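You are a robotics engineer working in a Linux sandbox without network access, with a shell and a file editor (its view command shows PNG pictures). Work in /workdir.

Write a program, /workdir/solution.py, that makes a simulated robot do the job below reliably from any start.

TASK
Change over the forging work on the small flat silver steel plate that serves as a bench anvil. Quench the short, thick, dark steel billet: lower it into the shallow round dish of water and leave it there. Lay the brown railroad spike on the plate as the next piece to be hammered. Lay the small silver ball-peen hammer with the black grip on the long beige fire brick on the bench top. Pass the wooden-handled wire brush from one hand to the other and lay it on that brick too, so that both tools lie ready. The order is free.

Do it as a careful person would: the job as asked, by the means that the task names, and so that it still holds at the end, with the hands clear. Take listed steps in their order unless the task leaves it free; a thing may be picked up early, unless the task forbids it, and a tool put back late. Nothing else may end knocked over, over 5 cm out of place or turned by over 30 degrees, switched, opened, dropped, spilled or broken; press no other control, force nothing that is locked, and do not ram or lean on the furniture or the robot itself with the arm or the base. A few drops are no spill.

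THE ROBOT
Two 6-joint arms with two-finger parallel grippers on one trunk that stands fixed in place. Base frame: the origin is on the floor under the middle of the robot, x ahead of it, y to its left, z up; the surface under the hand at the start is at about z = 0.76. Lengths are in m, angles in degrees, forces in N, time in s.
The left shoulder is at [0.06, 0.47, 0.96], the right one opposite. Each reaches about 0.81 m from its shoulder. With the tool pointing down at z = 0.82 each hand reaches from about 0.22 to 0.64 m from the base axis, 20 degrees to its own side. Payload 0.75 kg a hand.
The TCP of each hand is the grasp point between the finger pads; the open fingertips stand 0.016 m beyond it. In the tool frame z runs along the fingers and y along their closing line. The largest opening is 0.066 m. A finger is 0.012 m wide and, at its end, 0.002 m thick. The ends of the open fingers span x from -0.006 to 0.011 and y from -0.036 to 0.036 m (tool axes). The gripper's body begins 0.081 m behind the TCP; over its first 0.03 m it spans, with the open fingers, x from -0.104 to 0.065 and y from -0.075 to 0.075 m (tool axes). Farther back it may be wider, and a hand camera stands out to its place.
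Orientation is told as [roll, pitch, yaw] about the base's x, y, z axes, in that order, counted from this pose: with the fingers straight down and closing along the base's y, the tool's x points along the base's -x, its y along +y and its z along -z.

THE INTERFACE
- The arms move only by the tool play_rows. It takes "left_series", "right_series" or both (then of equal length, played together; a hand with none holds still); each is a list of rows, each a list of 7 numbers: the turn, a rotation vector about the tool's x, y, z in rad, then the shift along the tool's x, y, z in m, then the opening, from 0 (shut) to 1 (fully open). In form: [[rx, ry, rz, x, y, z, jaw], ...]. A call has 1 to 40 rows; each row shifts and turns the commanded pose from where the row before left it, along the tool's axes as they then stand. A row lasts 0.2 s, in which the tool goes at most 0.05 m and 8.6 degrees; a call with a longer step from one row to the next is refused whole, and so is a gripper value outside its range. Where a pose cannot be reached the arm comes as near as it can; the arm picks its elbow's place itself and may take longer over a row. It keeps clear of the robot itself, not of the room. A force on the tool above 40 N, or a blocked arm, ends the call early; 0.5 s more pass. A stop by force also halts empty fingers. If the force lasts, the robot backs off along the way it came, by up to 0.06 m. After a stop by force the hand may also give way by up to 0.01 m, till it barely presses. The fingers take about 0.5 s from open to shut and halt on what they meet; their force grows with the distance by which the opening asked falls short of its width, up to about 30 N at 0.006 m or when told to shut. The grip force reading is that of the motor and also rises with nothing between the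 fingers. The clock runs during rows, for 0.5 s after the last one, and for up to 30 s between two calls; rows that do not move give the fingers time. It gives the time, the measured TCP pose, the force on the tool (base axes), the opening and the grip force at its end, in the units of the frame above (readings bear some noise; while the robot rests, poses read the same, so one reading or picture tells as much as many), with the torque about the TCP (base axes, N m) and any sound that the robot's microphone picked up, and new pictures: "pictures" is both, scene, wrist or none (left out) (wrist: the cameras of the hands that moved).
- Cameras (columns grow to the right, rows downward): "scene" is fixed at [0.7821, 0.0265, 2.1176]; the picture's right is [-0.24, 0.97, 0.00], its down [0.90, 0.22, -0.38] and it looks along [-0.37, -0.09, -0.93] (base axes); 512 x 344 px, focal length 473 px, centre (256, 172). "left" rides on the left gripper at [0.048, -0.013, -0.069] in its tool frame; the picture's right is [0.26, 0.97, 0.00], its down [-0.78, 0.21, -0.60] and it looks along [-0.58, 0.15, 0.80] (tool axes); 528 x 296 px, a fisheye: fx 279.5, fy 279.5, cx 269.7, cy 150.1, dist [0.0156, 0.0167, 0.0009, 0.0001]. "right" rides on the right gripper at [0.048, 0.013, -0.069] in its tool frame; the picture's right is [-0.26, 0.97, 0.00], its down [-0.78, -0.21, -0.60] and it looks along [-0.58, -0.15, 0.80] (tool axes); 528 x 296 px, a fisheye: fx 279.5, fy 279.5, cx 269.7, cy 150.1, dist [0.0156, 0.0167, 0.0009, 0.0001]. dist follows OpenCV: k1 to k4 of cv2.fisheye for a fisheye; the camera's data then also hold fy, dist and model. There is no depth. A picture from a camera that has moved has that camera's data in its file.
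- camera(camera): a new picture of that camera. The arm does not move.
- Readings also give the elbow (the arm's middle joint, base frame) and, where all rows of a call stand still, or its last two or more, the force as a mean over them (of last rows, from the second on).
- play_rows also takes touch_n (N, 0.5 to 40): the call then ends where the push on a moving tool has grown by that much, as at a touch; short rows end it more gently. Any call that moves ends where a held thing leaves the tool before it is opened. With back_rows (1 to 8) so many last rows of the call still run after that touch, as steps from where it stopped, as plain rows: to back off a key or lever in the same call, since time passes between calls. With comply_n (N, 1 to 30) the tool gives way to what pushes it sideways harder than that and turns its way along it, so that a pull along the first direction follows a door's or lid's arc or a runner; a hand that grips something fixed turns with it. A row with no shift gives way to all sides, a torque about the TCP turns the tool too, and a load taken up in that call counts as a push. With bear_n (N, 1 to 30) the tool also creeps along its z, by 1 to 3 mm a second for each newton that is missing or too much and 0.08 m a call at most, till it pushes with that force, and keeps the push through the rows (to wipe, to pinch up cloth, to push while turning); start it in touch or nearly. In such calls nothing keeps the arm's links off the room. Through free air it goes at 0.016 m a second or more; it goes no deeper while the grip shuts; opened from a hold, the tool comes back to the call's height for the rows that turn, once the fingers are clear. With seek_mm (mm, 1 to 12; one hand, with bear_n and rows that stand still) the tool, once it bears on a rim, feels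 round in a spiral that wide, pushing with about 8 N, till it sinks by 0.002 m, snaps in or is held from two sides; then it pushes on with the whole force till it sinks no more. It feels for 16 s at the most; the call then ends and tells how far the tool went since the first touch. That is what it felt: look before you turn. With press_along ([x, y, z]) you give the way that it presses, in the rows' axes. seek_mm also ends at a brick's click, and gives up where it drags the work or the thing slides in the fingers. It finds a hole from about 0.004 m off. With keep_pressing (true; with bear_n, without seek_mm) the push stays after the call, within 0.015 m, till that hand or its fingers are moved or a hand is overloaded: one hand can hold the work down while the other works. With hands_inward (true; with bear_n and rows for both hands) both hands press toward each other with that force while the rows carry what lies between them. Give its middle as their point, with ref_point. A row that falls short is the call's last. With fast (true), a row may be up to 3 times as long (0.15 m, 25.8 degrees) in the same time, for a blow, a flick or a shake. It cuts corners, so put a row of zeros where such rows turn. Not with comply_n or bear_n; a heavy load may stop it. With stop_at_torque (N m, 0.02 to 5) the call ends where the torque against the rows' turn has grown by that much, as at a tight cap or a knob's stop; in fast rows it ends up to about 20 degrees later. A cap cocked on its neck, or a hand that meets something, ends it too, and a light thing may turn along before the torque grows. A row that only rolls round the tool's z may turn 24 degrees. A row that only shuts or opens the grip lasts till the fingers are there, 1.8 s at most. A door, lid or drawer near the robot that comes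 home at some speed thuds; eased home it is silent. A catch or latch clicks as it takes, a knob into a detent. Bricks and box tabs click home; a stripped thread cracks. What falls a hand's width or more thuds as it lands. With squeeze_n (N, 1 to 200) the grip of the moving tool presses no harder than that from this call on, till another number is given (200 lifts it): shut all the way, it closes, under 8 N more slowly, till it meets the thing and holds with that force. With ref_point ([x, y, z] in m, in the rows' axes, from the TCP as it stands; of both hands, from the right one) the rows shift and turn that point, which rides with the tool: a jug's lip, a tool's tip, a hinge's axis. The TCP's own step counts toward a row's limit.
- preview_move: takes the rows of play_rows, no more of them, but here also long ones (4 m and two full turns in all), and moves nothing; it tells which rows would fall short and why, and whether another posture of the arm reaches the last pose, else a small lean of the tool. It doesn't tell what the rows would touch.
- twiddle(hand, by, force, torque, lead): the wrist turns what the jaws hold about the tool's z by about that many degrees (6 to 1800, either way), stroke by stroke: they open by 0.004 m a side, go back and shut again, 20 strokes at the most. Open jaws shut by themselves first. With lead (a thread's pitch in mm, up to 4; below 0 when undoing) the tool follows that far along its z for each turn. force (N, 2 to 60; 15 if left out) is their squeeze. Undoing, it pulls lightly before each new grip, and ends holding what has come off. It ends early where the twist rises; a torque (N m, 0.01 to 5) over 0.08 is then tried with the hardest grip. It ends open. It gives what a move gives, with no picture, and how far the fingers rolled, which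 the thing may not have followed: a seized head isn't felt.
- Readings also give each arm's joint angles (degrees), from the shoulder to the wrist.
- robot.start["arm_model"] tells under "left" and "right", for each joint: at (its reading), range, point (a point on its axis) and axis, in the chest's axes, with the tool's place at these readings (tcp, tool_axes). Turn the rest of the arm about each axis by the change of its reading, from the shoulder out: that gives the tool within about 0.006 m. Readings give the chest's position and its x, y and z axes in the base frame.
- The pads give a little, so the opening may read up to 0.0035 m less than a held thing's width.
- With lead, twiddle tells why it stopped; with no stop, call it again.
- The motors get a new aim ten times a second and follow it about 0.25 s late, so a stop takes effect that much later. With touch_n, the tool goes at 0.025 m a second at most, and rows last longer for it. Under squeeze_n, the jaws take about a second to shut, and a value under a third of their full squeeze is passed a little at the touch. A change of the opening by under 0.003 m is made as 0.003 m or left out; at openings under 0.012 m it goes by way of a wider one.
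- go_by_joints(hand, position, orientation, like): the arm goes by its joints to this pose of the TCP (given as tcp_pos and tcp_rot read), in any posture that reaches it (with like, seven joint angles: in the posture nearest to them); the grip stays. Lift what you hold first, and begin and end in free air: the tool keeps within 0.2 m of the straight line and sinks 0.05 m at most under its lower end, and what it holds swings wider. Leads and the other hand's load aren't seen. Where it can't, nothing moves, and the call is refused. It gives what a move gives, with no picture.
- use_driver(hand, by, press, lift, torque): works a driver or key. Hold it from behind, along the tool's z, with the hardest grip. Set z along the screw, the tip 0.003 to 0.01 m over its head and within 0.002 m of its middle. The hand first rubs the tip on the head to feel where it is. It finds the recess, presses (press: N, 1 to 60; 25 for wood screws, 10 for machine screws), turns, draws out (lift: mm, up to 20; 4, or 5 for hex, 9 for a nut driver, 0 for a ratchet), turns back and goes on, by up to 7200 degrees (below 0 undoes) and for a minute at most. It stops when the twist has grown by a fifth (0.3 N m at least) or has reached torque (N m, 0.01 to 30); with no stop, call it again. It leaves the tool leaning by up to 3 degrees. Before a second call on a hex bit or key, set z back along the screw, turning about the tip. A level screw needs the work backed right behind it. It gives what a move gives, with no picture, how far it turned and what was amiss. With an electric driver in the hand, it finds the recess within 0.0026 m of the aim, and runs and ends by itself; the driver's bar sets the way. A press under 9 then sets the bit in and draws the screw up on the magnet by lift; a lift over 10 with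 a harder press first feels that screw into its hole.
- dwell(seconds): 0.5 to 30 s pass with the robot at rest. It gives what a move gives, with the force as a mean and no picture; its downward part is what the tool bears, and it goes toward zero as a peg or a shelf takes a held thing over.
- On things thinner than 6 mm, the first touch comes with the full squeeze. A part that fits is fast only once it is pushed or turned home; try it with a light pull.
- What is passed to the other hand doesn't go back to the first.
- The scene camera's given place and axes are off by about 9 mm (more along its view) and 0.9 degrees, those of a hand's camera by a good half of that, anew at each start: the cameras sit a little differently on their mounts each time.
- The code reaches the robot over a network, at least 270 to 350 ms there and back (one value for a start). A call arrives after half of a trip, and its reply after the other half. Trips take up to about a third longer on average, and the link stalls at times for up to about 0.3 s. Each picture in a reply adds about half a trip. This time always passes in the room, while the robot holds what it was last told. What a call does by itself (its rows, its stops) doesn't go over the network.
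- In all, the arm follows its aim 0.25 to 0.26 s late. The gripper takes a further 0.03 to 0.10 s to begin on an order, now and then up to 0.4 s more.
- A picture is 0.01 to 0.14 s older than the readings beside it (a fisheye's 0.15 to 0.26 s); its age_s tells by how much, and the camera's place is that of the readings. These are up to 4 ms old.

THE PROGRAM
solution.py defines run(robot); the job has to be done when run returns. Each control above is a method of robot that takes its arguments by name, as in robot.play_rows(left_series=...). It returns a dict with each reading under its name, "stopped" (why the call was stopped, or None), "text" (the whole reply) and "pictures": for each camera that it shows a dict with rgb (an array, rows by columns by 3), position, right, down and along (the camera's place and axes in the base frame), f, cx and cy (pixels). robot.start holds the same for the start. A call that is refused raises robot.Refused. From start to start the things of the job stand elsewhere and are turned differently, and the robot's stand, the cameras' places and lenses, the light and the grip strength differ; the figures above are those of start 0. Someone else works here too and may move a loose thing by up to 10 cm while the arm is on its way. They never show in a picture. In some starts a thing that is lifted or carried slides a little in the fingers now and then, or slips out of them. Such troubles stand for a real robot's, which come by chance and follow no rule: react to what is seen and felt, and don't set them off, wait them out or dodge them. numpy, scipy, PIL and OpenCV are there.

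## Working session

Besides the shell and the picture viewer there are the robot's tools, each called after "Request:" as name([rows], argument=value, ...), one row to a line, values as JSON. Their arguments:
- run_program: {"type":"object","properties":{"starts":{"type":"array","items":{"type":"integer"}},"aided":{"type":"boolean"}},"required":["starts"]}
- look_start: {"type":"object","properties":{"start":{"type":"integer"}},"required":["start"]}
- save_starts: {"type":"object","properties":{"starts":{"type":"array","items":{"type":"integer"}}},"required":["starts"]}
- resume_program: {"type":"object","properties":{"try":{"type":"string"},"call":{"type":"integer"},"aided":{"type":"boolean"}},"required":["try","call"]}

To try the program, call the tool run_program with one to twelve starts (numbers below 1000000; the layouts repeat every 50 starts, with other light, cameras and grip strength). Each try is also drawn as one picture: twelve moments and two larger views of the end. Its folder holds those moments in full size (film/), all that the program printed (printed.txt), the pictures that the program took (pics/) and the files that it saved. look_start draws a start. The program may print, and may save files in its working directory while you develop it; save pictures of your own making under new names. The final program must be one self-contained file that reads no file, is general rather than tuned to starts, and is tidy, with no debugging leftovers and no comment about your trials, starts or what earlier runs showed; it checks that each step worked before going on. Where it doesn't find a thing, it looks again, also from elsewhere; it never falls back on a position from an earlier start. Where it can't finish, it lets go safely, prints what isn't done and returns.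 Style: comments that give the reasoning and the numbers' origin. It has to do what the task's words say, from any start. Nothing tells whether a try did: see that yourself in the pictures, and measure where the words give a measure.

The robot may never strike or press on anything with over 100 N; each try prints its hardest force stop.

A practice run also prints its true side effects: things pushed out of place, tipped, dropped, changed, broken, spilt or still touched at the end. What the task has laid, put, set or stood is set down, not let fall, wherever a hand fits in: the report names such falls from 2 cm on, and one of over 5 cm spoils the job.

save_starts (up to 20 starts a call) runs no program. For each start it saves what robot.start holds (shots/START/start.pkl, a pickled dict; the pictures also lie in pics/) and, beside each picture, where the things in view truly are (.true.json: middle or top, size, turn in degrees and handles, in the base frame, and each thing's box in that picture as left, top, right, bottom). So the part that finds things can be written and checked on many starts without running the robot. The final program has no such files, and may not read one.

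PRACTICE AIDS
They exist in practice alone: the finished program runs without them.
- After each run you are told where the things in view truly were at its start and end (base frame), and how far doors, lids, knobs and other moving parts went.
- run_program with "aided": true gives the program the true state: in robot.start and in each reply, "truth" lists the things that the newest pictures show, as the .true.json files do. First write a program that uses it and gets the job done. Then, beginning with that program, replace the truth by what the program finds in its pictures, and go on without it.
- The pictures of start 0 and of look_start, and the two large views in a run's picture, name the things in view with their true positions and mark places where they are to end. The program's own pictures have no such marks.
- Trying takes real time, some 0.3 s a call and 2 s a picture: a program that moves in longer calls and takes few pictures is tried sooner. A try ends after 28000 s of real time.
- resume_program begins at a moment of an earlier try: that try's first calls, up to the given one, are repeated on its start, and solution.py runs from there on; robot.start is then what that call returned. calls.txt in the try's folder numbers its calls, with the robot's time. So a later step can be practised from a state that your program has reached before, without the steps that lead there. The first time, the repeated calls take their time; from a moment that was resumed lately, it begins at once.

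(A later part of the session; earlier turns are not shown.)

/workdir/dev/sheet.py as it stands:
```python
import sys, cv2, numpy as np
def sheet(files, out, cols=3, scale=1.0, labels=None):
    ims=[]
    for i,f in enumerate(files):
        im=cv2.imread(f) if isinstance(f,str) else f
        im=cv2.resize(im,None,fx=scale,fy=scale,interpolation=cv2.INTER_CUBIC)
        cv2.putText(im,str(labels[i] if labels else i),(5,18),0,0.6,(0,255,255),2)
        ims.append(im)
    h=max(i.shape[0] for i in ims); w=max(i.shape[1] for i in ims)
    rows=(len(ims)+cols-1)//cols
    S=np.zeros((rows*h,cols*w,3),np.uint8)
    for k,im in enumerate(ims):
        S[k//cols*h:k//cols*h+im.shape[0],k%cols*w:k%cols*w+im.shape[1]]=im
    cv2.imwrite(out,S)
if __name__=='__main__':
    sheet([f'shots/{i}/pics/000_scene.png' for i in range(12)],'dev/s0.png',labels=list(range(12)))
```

Request:
run_program(starts=[40,41,42,43,44,45,46,47,48,49])

```text
start 40: the program ran to its end; ended at 302 s after 148 calls; force stops 0; side effects: none; picture: runs/033_start40/film.png
truly, at the start (base frame, m): steel billet middle [0.42, -0.08, 0.779], turned -90.0 degrees; flux dish middle [0.403, 0.1, 0.781], turned -171.0 degrees; railroad spike middle [0.341, -0.086, 0.768], turned 94.0 degrees; steel plate middle [0.42, -0.08, 0.764], turned -90.0 degrees; ball-peen hammer middle [0.31, -0.394, 0.77], turned -90.0 degrees; large fire brick middle [0.479, -0.374, 0.792], turned -60.0 degrees; wire brush middle [0.27, 0.05, 0.78], turned -90.0 degrees; pipe wrench middle [0.728, 0.065, 0.773], turned -90.0 degrees
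truly, at the end (base frame, m): steel billet middle [0.405, 0.095, 0.775], turned -73.0 degrees; flux dish middle [0.406, 0.097, 0.781], turned -171.0 degrees; railroad spike middle [0.416, -0.082, 0.776], turned 90.0 degrees; steel plate middle [0.418, -0.081, 0.764], turned -90.0 degrees; ball-peen hammer middle [0.469, -0.415, 0.833], turned -62.0 degrees; large fire brick middle [0.479, -0.374, 0.792], turned -60.0 degrees; wire brush middle [0.499, -0.345, 0.844], turned -60.0 degrees; steel lid middle [0.305, 0.575, 1.113], turned -90.0 degrees; oil quench can middle [0.305, 0.575, 0.93], turned -80.0 degrees
truly, parts that move: right bench drawer slides from 0 (shut) to 330 (open) mm: 0 at the start, 0 to 0 on the way, 0 at the end; wrench jaw slides from -12 (shut) to 30 (open) mm: -0 at the start, -0 to -0 on the way, -0 at the end; wrench nut turns from -1080 (shut) to 2700 (open) degrees: -0 at the start, -0 to -0 on the way, -0 at the end; left bench drawer slides from 0 (shut) to 330 (open) mm: 0 at the start, 0 to 0 on the way, 0 at the end; box jaw tongs rein turns from -7 (shut) to 28 (open) degrees: -0.1 at the start, -0.1 to -0.1 on the way, -0.1 at the end; grinder switch turns from -22 (shut) to 22 (open) degrees: -22 at the start, -22 to -22 on the way, -22 at the end

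start 41: the program ran to its end; ended at 307 s after 149 calls; force stops 0; side effects: none; picture: runs/033_start41/film.png
truly, at the start (base frame, m): steel billet middle [0.42, -0.03, 0.779], turned -90.0 degrees; flux dish middle [0.398, 0.159, 0.781], turned 132.0 degrees; railroad spike middle [0.334, -0.034, 0.768], turned 85.0 degrees; steel plate middle [0.42, -0.03, 0.764], turned -90.0 degrees; ball-peen hammer middle [0.31, -0.344, 0.77], turned -90.0 degrees; large fire brick middle [0.509, -0.25, 0.792], turned 38.0 degrees; wire brush middle [0.27, 0.1, 0.78], turned -90.0 degrees; right bench drawer middle [0.378, -0.37, 0.644], slid to 0.0 (shut 0.0, open 0.33)
truly, at the end (base frame, m): steel billet middle [0.401, 0.156, 0.775], turned -75.0 degrees; flux dish middle [0.401, 0.156, 0.781], turned 132.0 degrees; railroad spike middle [0.417, -0.032, 0.776], turned 90.0 degrees; steel plate middle [0.42, -0.03, 0.764], turned -90.0 degrees; ball-peen hammer middle [0.473, -0.239, 0.833], turned -143.0 degrees; large fire brick middle [0.509, -0.25, 0.792], turned 38.0 degrees; wire brush middle [0.555, -0.257, 0.844], turned -141.0 degrees
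truly, parts that move: right bench drawer slides from 0 (shut) to 330 (open) mm: 0 at the start, 0 to 0 on the way, 0 at the end; wrench jaw slides from -12 (shut) to 30 (open) mm: -0 at the start, -0 to -0 on the way, -0 at the end; wrench nut turns from -1080 (shut) to 2700 (open) degrees: -0 at the start, -0 to -0 on the way, -0 at the end; box jaw tongs rein turns from -7 (shut) to 28 (open) degrees: -0.1 at the start, -0.1 to -0.1 on the way, -0.1 at the end; left bench drawer slides from 0 (shut) to 330 (open) mm: 0 at the start, 0 to 0 on the way, 0 at the end

start 42: the program ran to its end; ended at 357 s after 162 calls; force stops 0; side effects: none; picture: runs/033_start42/film.png
truly, at the start (base frame, m): steel billet middle [0.42, -0.08, 0.779], turned -90.0 degrees; flux dish middle [0.401, 0.124, 0.781], turned 127.0 degrees; railroad spike middle [0.333, -0.167, 0.768], turned 95.0 degrees; steel plate middle [0.42, -0.08, 0.764], turned -90.0 degrees; ball-peen hammer middle [0.31, -0.394, 0.77], turned -90.0 degrees; large fire brick middle [0.513, -0.455, 0.792], turned -27.0 degrees; wire brush middle [0.26, 0.053, 0.78], turned 91.0 degrees; hand file middle [0.715, -0.428, 0.769], turned -91.0 degrees; right bench drawer middle [0.378, -0.42, 0.644], slid to 0.0 (shut 0.0, open 0.33); pipe wrench middle [0.728, 0.065, 0.773], turned -90.0 degrees
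truly, at the end (base frame, m): steel billet middle [0.404, 0.121, 0.775], turned -76.0 degrees; flux dish middle [0.403, 0.122, 0.781], turned 127.0 degrees; railroad spike middle [0.417, -0.083, 0.776], turned 89.0 degrees; steel plate middle [0.421, -0.079, 0.764], turned -90.0 degrees; ball-peen hammer middle [0.509, -0.408, 0.833], turned 152.0 degrees; large fire brick middle [0.513, -0.455, 0.792], turned -27.0 degrees; wire brush middle [0.525, -0.483, 0.844], turned 152.0 degrees; oil quench can middle [0.305, 0.575, 0.93], turned -80.0 degrees
truly, parts that move: right bench drawer slides from 0 (shut) to 330 (open) mm: 0 at the start, 0 to 0 on the way, 0 at the end; wrench jaw slides from -12 (shut) to 30 (open) mm: -0 at the start, -0 to -0 on the way, -0 at the end; grinding wheel turns from 0 (shut) to 360 (open) degrees: 0 at the start, 0 to 0 on the way, 0 at the end; grinder switch turns from -22 (shut) to 22 (open) degrees: -22 at the start, -22 to -22 on the way, -22 at the end; wrench nut turns from -1080 (shut) to 2700 (open) degrees: -0 at the start, -0 to -0 on the way, -0 at the end; left bench drawer slides from 0 (shut) to 330 (open) mm: 0 at the start, 0 to 0 on the way, 0 at the end; box jaw tongs rein turns from -7 (shut) to 28 (open) degrees: -0.1 at the start, -0.1 to -0.1 on the way, -0.1 at the end

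start 43: the program ran to its end; ended at 256 s after 126 calls; force stops 0; side effects: none; picture: runs/033_start43/film.png
truly, at the start (base frame, m): steel billet middle [0.42, 0.02, 0.779], turned -90.0 degrees; flux dish middle [0.482, 0.19, 0.781], turned -45.0 degrees; railroad spike middle [0.337, -0.001, 0.768], turned -90.0 degrees; steel plate middle [0.42, 0.02, 0.764], turned -90.0 degrees; ball-peen hammer middle [0.31, -0.294, 0.77], turned -90.0 degrees; large fire brick middle [0.563, -0.278, 0.792], turned -99.0 degrees; wire brush middle [0.288, 0.231, 0.78], turned -106.0 degrees; right bench drawer middle [0.378, -0.32, 0.644], slid to 0.0 (shut 0.0, open 0.33); pipe wrench middle [0.728, 0.165, 0.773], turned -90.0 degrees
truly, at the end (base frame, m): flux dish middle [0.486, 0.186, 0.781], turned -45.0 degrees; railroad spike middle [0.431, 0.021, 0.776], turned -89.0 degrees; steel plate middle [0.42, 0.02, 0.764], turned -90.0 degrees; ball-peen hammer middle [0.527, -0.302, 0.833], turned -100.0 degrees; large fire brick middle [0.563, -0.278, 0.792], turned -99.0 degrees; wire brush middle [0.602, -0.261, 0.844], turned -100.0 degrees
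truly, parts that move: right bench drawer slides from 0 (shut) to 330 (open) mm: 0 at the start, 0 to 0 on the way, 0 at the end; wrench jaw slides from -12 (shut) to 30 (open) mm: -0 at the start, -0 to -0 on the way, -0 at the end; wrench nut turns from -1080 (shut) to 2700 (open) degrees: -0 at the start, -0 to -0 on the way, -0 at the end; box jaw tongs rein turns from -7 (shut) to 28 (open) degrees: -0.1 at the start, -0.1 to -0.1 on the way, -0.1 at the end; left bench drawer slides from 0 (shut) to 330 (open) mm: 0 at the start, 0 to 0 on the way, 0 at the end; grinding wheel turns from 0 (shut) to 360 (open) degrees: 0 at the start, 0 to 0 on the way, 0 at the end

start 44: the program ran to its end; ended at 314 s after 153 calls; force stops 0; side effects: none; picture: runs/033_start44/film.png
truly, at the start (base frame, m): steel billet middle [0.42, -0.03, 0.779], turned -90.0 degrees; flux dish middle [0.448, 0.258, 0.781], turned 5.0 degrees; railroad spike middle [0.337, -0.051, 0.768], turned -90.0 degrees; steel plate middle [0.42, -0.03, 0.764], turned -90.0 degrees; ball-peen hammer middle [0.31, -0.344, 0.77], turned -90.0 degrees; large fire brick middle [0.54, -0.233, 0.792], turned 157.0 degrees; wire brush middle [0.249, 0.198, 0.78], turned 87.0 degrees; right bench drawer middle [0.378, -0.37, 0.644], slid to 0.0 (shut 0.0, open 0.33); pipe wrench middle [0.728, 0.115, 0.773], turned -90.0 degrees
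truly, at the end (base frame, m): steel billet middle [0.454, 0.254, 0.775], turned -30.0 degrees; flux dish middle [0.453, 0.255, 0.781], turned 5.0 degrees; railroad spike middle [0.43, -0.021, 0.776], turned -91.0 degrees; steel plate middle [0.42, -0.03, 0.764], turned -90.0 degrees; ball-peen hammer middle [0.553, -0.278, 0.833], turned -24.0 degrees; large fire brick middle [0.54, -0.233, 0.792], turned 157.0 degrees; wire brush middle [0.538, -0.198, 0.844], turned -22.0 degrees
truly, parts that move: right bench drawer slides from 0 (shut) to 330 (open) mm: 0 at the start, 0 to 0 on the way, 0 at the end; wrench jaw slides from -12 (shut) to 30 (open) mm: -0 at the start, -0 to -0 on the way, -0 at the end; wrench nut turns from -1080 (shut) to 2700 (open) degrees: -0 at the start, -0 to -0 on the way, -0 at the end; box jaw tongs rein turns from -7 (shut) to 28 (open) degrees: -0.1 at the start, -0.1 to -0.1 on the way, -0.1 at the end; left bench drawer slides from 0 (shut) to 330 (open) mm: 0 at the start, 0 to 0 on the way, 0 at the end; igniter button slides from 0 (shut) to 8 (open) mm: -0 at the start, -0 to -0 on the way, -0 at the end; forge door turns from 0 (shut) to 100 (open) degrees: 0 at the start, 0 to 0 on the way, 0 at the end

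start 45: the program ran to its end; ended at 912 s after 403 calls; force stops 7, the hardest at 47 N; side effects: none; picture: runs/033_start45/film.png
truly, at the start (base frame, m): steel billet middle [0.42, -0.03, 0.779], turned -90.0 degrees; flux dish middle [0.396, 0.16, 0.781], turned 167.0 degrees; railroad spike middle [0.332, -0.023, 0.768], turned 94.0 degrees; steel plate middle [0.42, -0.03, 0.764], turned -90.0 degrees; ball-peen hammer middle [0.31, -0.344, 0.77], turned -90.0 degrees; large fire brick middle [0.52, -0.278, 0.792], turned 149.0 degrees; wire brush middle [0.251, 0.045, 0.78], turned 90.0 degrees; right bench drawer middle [0.378, -0.37, 0.644], slid to 0.0 (shut 0.0, open 0.33); hand file middle [0.715, -0.378, 0.769], turned -91.0 degrees; wrench jaw middle [0.738, -0.068, 0.777], slid to -0.0 (shut -0.012, open 0.03)
truly, at the end (base frame, m): steel billet middle [0.416, -0.042, 0.779], turned -99.0 degrees; flux dish middle [0.396, 0.16, 0.781], turned 167.0 degrees; railroad spike middle [0.332, -0.023, 0.768], turned 94.0 degrees; steel plate middle [0.429, -0.04, 0.764], turned -92.0 degrees; ball-peen hammer middle [0.31, -0.344, 0.77], turned -90.0 degrees; large fire brick middle [0.52, -0.278, 0.792], turned 149.0 degrees; wire brush middle [0.493, -0.285, 0.844], turned -29.0 degrees
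truly, parts that move: right bench drawer slides from 0 (shut) to 330 (open) mm: 0 at the start, 0 to 0 on the way, 0 at the end; wrench jaw slides from -12 (shut) to 30 (open) mm: -0 at the start, -0 to -0 on the way, -0 at the end; wrench nut turns from -1080 (shut) to 2700 (open) degrees: -0 at the start, -0 to -0 on the way, -0 at the end; left bench drawer slides from 0 (shut) to 330 (open) mm: 0 at the start, 0 to 0 on the way, 0 at the end; box jaw tongs rein turns from -7 (shut) to 28 (open) degrees: -0.1 at the start, -0.1 to -0.1 on the way, -0.1 at the end
Trouble: the right hand is held up.
Trouble: the right hand is held up.
Trouble: the fingers don't get round the billet.
Trouble: the fingers don't get round the billet.
Trouble: the right hand is held up.
Trouble: the right hand is held up.
Trouble: the fingers don't get round the billet.
Trouble: the fingers don't get round the billet.
Trouble: the right hand is held up.
Trouble: the right hand is held up.
Trouble: the fingers don't get round the billet.
Trouble: the fingers don't get round the billet.
Trouble: the right hand is held up.
Trouble: the fingers don't get round the billet.
Not done: the hammer isn't seen to lie on the brick.
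Not done: the billet isn't seen to lie on the dish.
Not done: the spike isn't seen to lie on the plate.

start 46: the program ran to its end; ended at 305 s after 141 calls; force stops 0; side effects: none; picture: runs/033_start46/film.png
truly, at the start (base frame, m): steel billet middle [0.42, 0.07, 0.779], turned -90.0 degrees; flux dish middle [0.448, 0.279, 0.781], turned -9.0 degrees; railroad spike middle [0.311, 0.032, 0.768], turned 82.0 degrees; steel plate middle [0.42, 0.07, 0.764], turned -90.0 degrees; ball-peen hammer middle [0.31, -0.244, 0.77], turned -90.0 degrees; large fire brick middle [0.489, -0.216, 0.792], turned 104.0 degrees; wire brush middle [0.312, 0.289, 0.78], turned -85.0 degrees; right bench drawer middle [0.378, -0.27, 0.644], slid to 0.0 (shut 0.0, open 0.33)
truly, at the end (base frame, m): flux dish middle [0.451, 0.277, 0.781], turned -9.0 degrees; railroad spike middle [0.416, 0.062, 0.776], turned 90.0 degrees; steel plate middle [0.42, 0.07, 0.764], turned -90.0 degrees; ball-peen hammer middle [0.47, -0.248, 0.833], turned -77.0 degrees; large fire brick middle [0.489, -0.216, 0.792], turned 104.0 degrees; wire brush middle [0.526, -0.186, 0.844], turned -77.0 degrees
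truly, parts that move: right bench drawer slides from 0 (shut) to 330 (open) mm: 0 at the start, 0 to 0 on the way, 0 at the end; wrench jaw slides from -12 (shut) to 30 (open) mm: -0 at the start, -0 to -0 on the way, -0 at the end; wrench nut turns from -1080 (shut) to 2700 (open) degrees: -0 at the start, -0 to -0 on the way, -0 at the end; box jaw tongs rein turns from -7 (shut) to 28 (open) degrees: -0.1 at the start, -0.1 to -0.1 on the way, -0.1 at the end; left bench drawer slides from 0 (shut) to 330 (open) mm: 0 at the start, 0 to 0 on the way, 0 at the end; grinding wheel turns from 0 (shut) to 360 (open) degrees: 0 at the start, 0 to 0 on the way, 0 at the end; grinder switch turns from -22 (shut) to 22 (open) degrees: -22 at the start, -22 to -22 on the way, -22 at the end

start 47: the program ran to its end; ended at 318 s after 147 calls; force stops 0; side effects: none; picture: runs/033_start47/film.png
truly, at the start (base frame, m): steel billet middle [0.47, 0.02, 0.779], turned -90.0 degrees; flux dish middle [0.567, 0.28, 0.781], turned 158.0 degrees; railroad spike middle [0.387, -0.001, 0.768], turned -90.0 degrees; steel plate middle [0.47, 0.02, 0.764], turned -90.0 degrees; ball-peen hammer middle [0.36, -0.294, 0.77], turned -90.0 degrees; large fire brick middle [0.567, -0.272, 0.792], turned -127.0 degrees; wire brush middle [0.319, 0.124, 0.78], turned 82.0 degrees
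truly, at the end (base frame, m): flux dish middle [0.569, 0.279, 0.781], turned 158.0 degrees; railroad spike middle [0.479, 0.022, 0.776], turned -90.0 degrees; steel plate middle [0.47, 0.02, 0.764], turned -90.0 degrees; ball-peen hammer middle [0.526, -0.274, 0.833], turned -128.0 degrees; large fire brick middle [0.567, -0.272, 0.792], turned -127.0 degrees; wire brush middle [0.583, -0.302, 0.844], turned 46.0 degrees
truly, parts that move: right bench drawer slides from 0 (shut) to 330 (open) mm: 0 at the start, 0 to 0 on the way, 0 at the end; wrench jaw slides from -12 (shut) to 30 (open) mm: -0 at the start, -0 to -0 on the way, -0 at the end; wrench nut turns from -1080 (shut) to 2700 (open) degrees: -0 at the start, -0 to -0 on the way, -0 at the end; box jaw tongs rein turns from -7 (shut) to 28 (open) degrees: -0.1 at the start, -0.1 to -0.1 on the way, -0.1 at the end; left bench drawer slides from 0 (shut) to 330 (open) mm: 0 at the start, 0 to 0 on the way, 0 at the end

start 48: the program ran to its end; ended at 315 s after 154 calls; force stops 0; side effects: none; picture: runs/033_start48/film.png
truly, at the start (base frame, m): steel billet middle [0.42, -0.08, 0.779], turned -90.0 degrees; flux dish middle [0.437, 0.146, 0.781], turned 63.0 degrees; railroad spike middle [0.337, -0.101, 0.768], turned -90.0 degrees; steel plate middle [0.42, -0.08, 0.764], turned -90.0 degrees; ball-peen hammer middle [0.31, -0.394, 0.77], turned -90.0 degrees; large fire brick middle [0.574, -0.287, 0.792], turned 106.0 degrees; wire brush middle [0.274, -0.034, 0.78], turned 95.0 degrees
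truly, at the end (base frame, m): steel billet middle [0.437, 0.144, 0.775], turned -75.0 degrees; flux dish middle [0.437, 0.145, 0.781], turned 63.0 degrees; railroad spike middle [0.431, -0.07, 0.776], turned -91.0 degrees; steel plate middle [0.42, -0.08, 0.764], turned -90.0 degrees; ball-peen hammer middle [0.55, -0.324, 0.833], turned -75.0 degrees; large fire brick middle [0.574, -0.287, 0.792], turned 106.0 degrees; wire brush middle [0.609, -0.296, 0.844], turned 98.0 degrees; steel lid middle [0.305, 0.575, 1.113], turned -90.0 degrees; oil quench can middle [0.305, 0.575, 0.93], turned -80.0 degrees
truly, parts that move: right bench drawer slides from 0 (shut) to 330 (open) mm: 0 at the start, 0 to 0 on the way, 0 at the end; wrench jaw slides from -12 (shut) to 30 (open) mm: -0 at the start, -0 to -0 on the way, -0 at the end; wrench nut turns from -1080 (shut) to 2700 (open) degrees: -0 at the start, -0 to -0 on the way, -0 at the end; box jaw tongs rein turns from -7 (shut) to 28 (open) degrees: -0.1 at the start, -0.1 to -0.1 on the way, -0.1 at the end; left bench drawer slides from 0 (shut) to 330 (open) mm: 0 at the start, 0 to 0 on the way, 0 at the end

start 49: the program ran to its end; ended at 364 s after 172 calls; force stops 0; side effects: none; picture: runs/033_start49/film.png
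truly, at the start (base frame, m): steel billet middle [0.47, -0.03, 0.779], turned -90.0 degrees; flux dish middle [0.471, 0.268, 0.781], turned -170.0 degrees; railroad spike middle [0.461, -0.147, 0.768], turned 179.0 degrees; steel plate middle [0.47, -0.03, 0.764], turned -90.0 degrees; ball-peen hammer middle [0.36, -0.344, 0.77], turned -90.0 degrees; large fire brick middle [0.545, -0.349, 0.792], turned -74.0 degrees; wire brush middle [0.318, 0.057, 0.78], turned 96.0 degrees
truly, at the end (base frame, m): steel billet middle [0.476, 0.267, 0.775], turned -60.0 degrees; flux dish middle [0.473, 0.267, 0.781], turned -170.0 degrees; railroad spike middle [0.481, -0.022, 0.776], turned -90.0 degrees; steel plate middle [0.47, -0.03, 0.764], turned -90.0 degrees; ball-peen hammer middle [0.527, -0.388, 0.833], turned -76.0 degrees; large fire brick middle [0.545, -0.349, 0.792], turned -74.0 degrees; wire brush middle [0.582, -0.358, 0.844], turned 99.0 degrees
truly, parts that move: right bench drawer slides from 0 (shut) to 330 (open) mm: 0 at the start, 0 to 0 on the way, 0 at the end; wrench jaw slides from -12 (shut) to 30 (open) mm: -0 at the start, -0 to -0 on the way, -0 at the end; wrench nut turns from -1080 (shut) to 2700 (open) degrees: -0 at the start, -0 to -0 on the way, -0 at the end; left bench drawer slides from 0 (shut) to 330 (open) mm: 0 at the start, 0 to 0 on the way, 0 at the end; box jaw tongs rein turns from -7 (shut) to 28 (open) degrees: -0.1 at the start, -0.1 to -0.1 on the way, -0.1 at the end; igniter button slides from 0 (shut) to 8 (open) mm: -0 at the start, -0 to -0 on the way, -0 at the end; forge door turns from 0 (shut) to 100 (open) degrees: 0 at the start, 0 to 0 on the way, 0 at the end
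```

View /workdir/runs/033_start45/film.png

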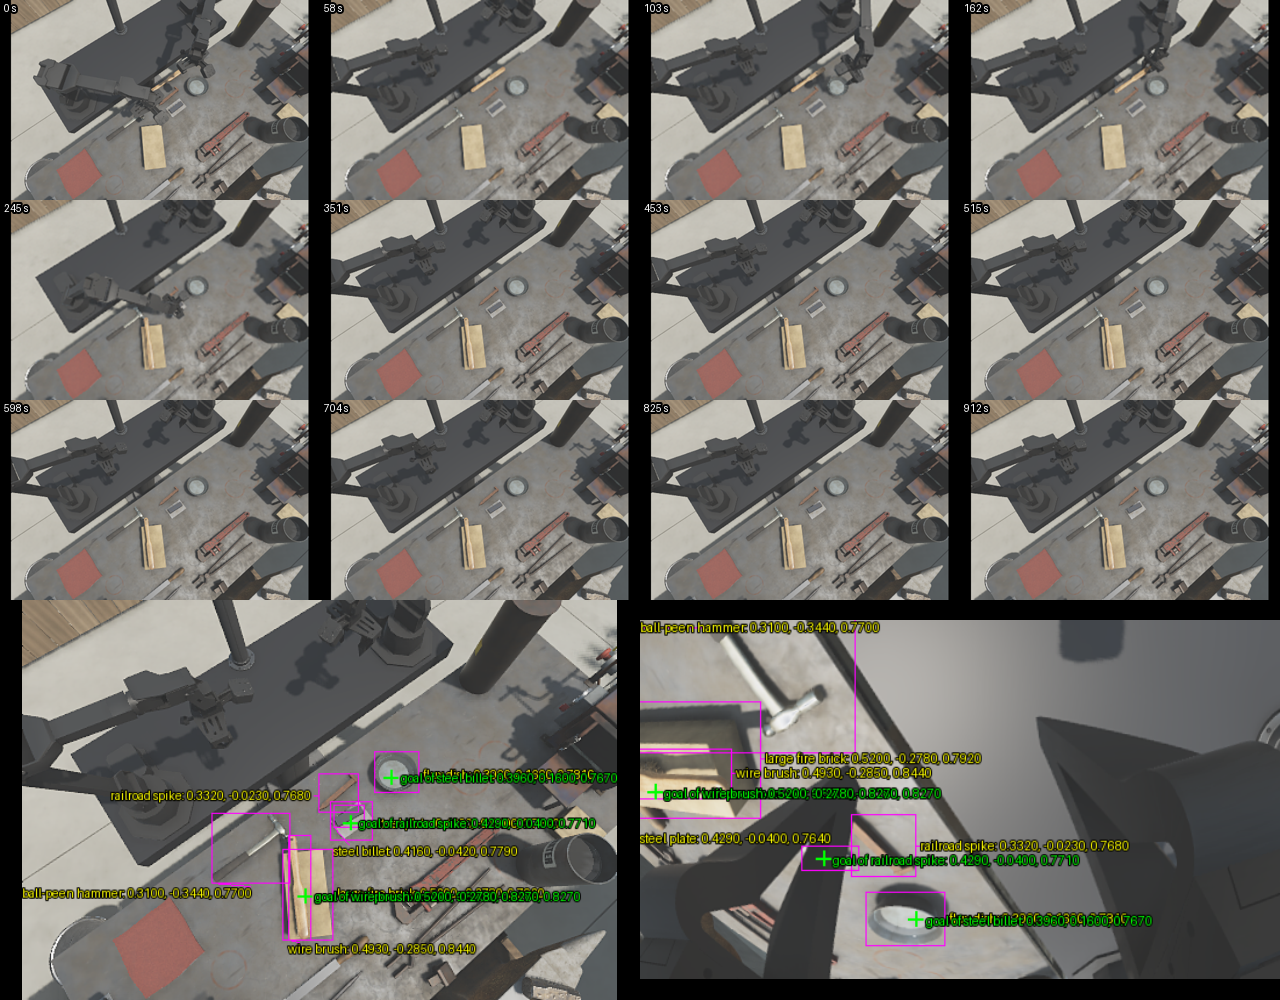

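```bash
cd /workdir/dev && ls ../runs/033_start45/pics | grep png | head -14 | tr '\n' ' '; python3 -c "
from sheet import sheet
import glob
fs=sorted(glob.glob('../runs/033_start45/pics/*.png'))[:12]
sheet(fs,'s.png',cols=3,labels=[f[-13:] for f in fs])
"
```

```text
000_left.png 000_right.png 000_scene.png 004_scene.png 007_right.png 009_right.png 012_right.png 015_right.png 020_right.png 029_scene.png 032_right.png 037_right.png 049_scene.png 052_left.png 
```

View /workdir/dev/s.png

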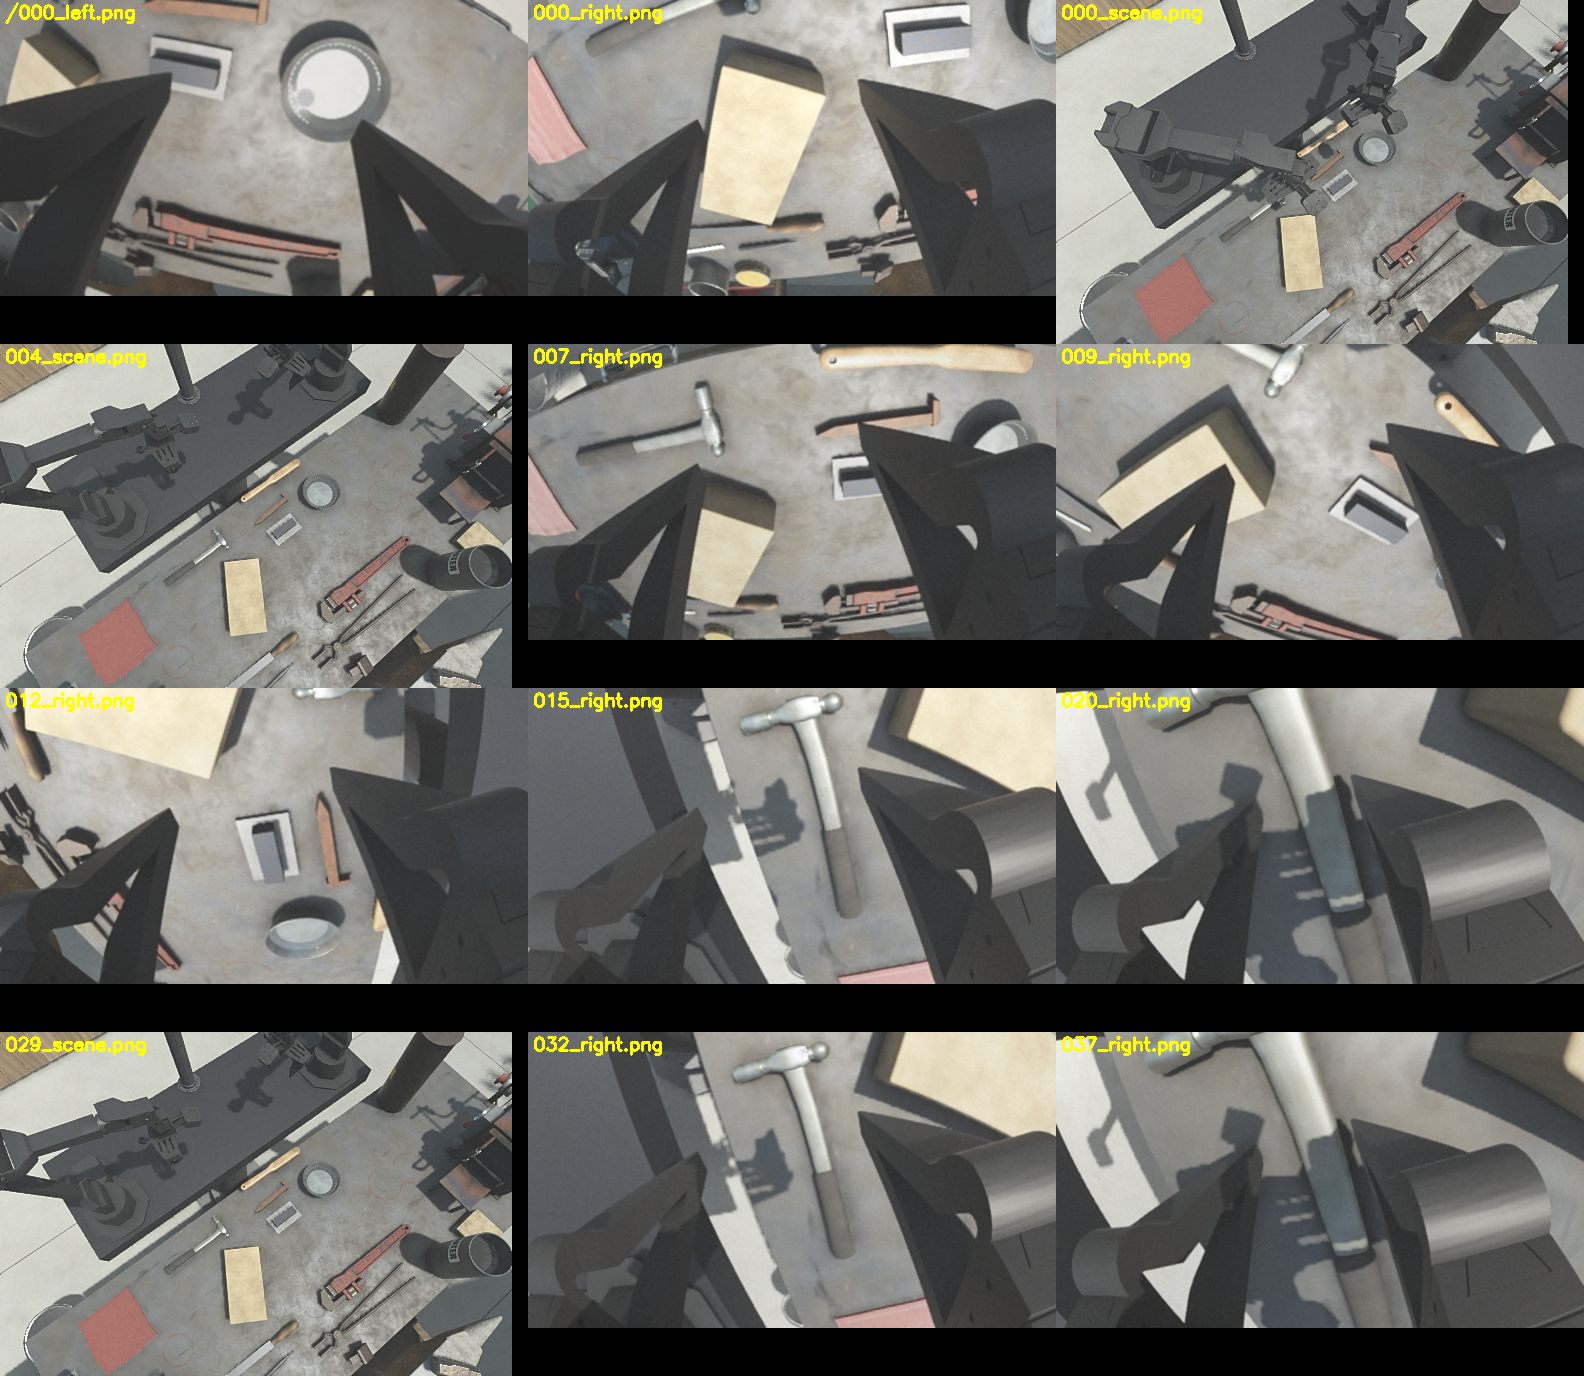

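Request:
save_starts(starts=[40,41,42,43,44,45,46,47,48,49,95,145,195,245,295])

```text
shots/40: start.pkl, pics/000_scene.true.json, pics/000_right.true.json, pics/000_left.true.json
shots/41: start.pkl, pics/000_scene.true.json, pics/000_right.true.json, pics/000_left.true.json
shots/42: start.pkl, pics/000_scene.true.json, pics/000_right.true.json, pics/000_left.true.json
shots/43: start.pkl, pics/000_scene.true.json, pics/000_right.true.json, pics/000_left.true.json
shots/44: start.pkl, pics/000_scene.true.json, pics/000_right.true.json, pics/000_left.true.json
shots/45: start.pkl, pics/000_scene.true.json, pics/000_right.true.json, pics/000_left.true.json
shots/46: start.pkl, pics/000_scene.true.json, pics/000_right.true.json, pics/000_left.true.json
shots/47: start.pkl, pics/000_scene.true.json, pics/000_right.true.json, pics/000_left.true.json
shots/48: start.pkl, pics/000_scene.true.json, pics/000_right.true.json, pics/000_left.true.json
shots/49: start.pkl, pics/000_scene.true.json, pics/000_right.true.json, pics/000_left.true.json
shots/95: start.pkl, pics/000_scene.true.json, pics/000_right.true.json, pics/000_left.true.json
shots/145: start.pkl, pics/000_scene.true.json, pics/000_right.true.json, pics/000_left.true.json
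shots/195: start.pkl, pics/000_scene.true.json, pics/000_right.true.json, pics/000_left.true.json
shots/245: start.pkl, pics/000_scene.true.json, pics/000_right.true.json, pics/000_left.true.json
shots/295: start.pkl, pics/000_scene.true.json, pics/000_right.true.json, pics/000_left.true.json
```

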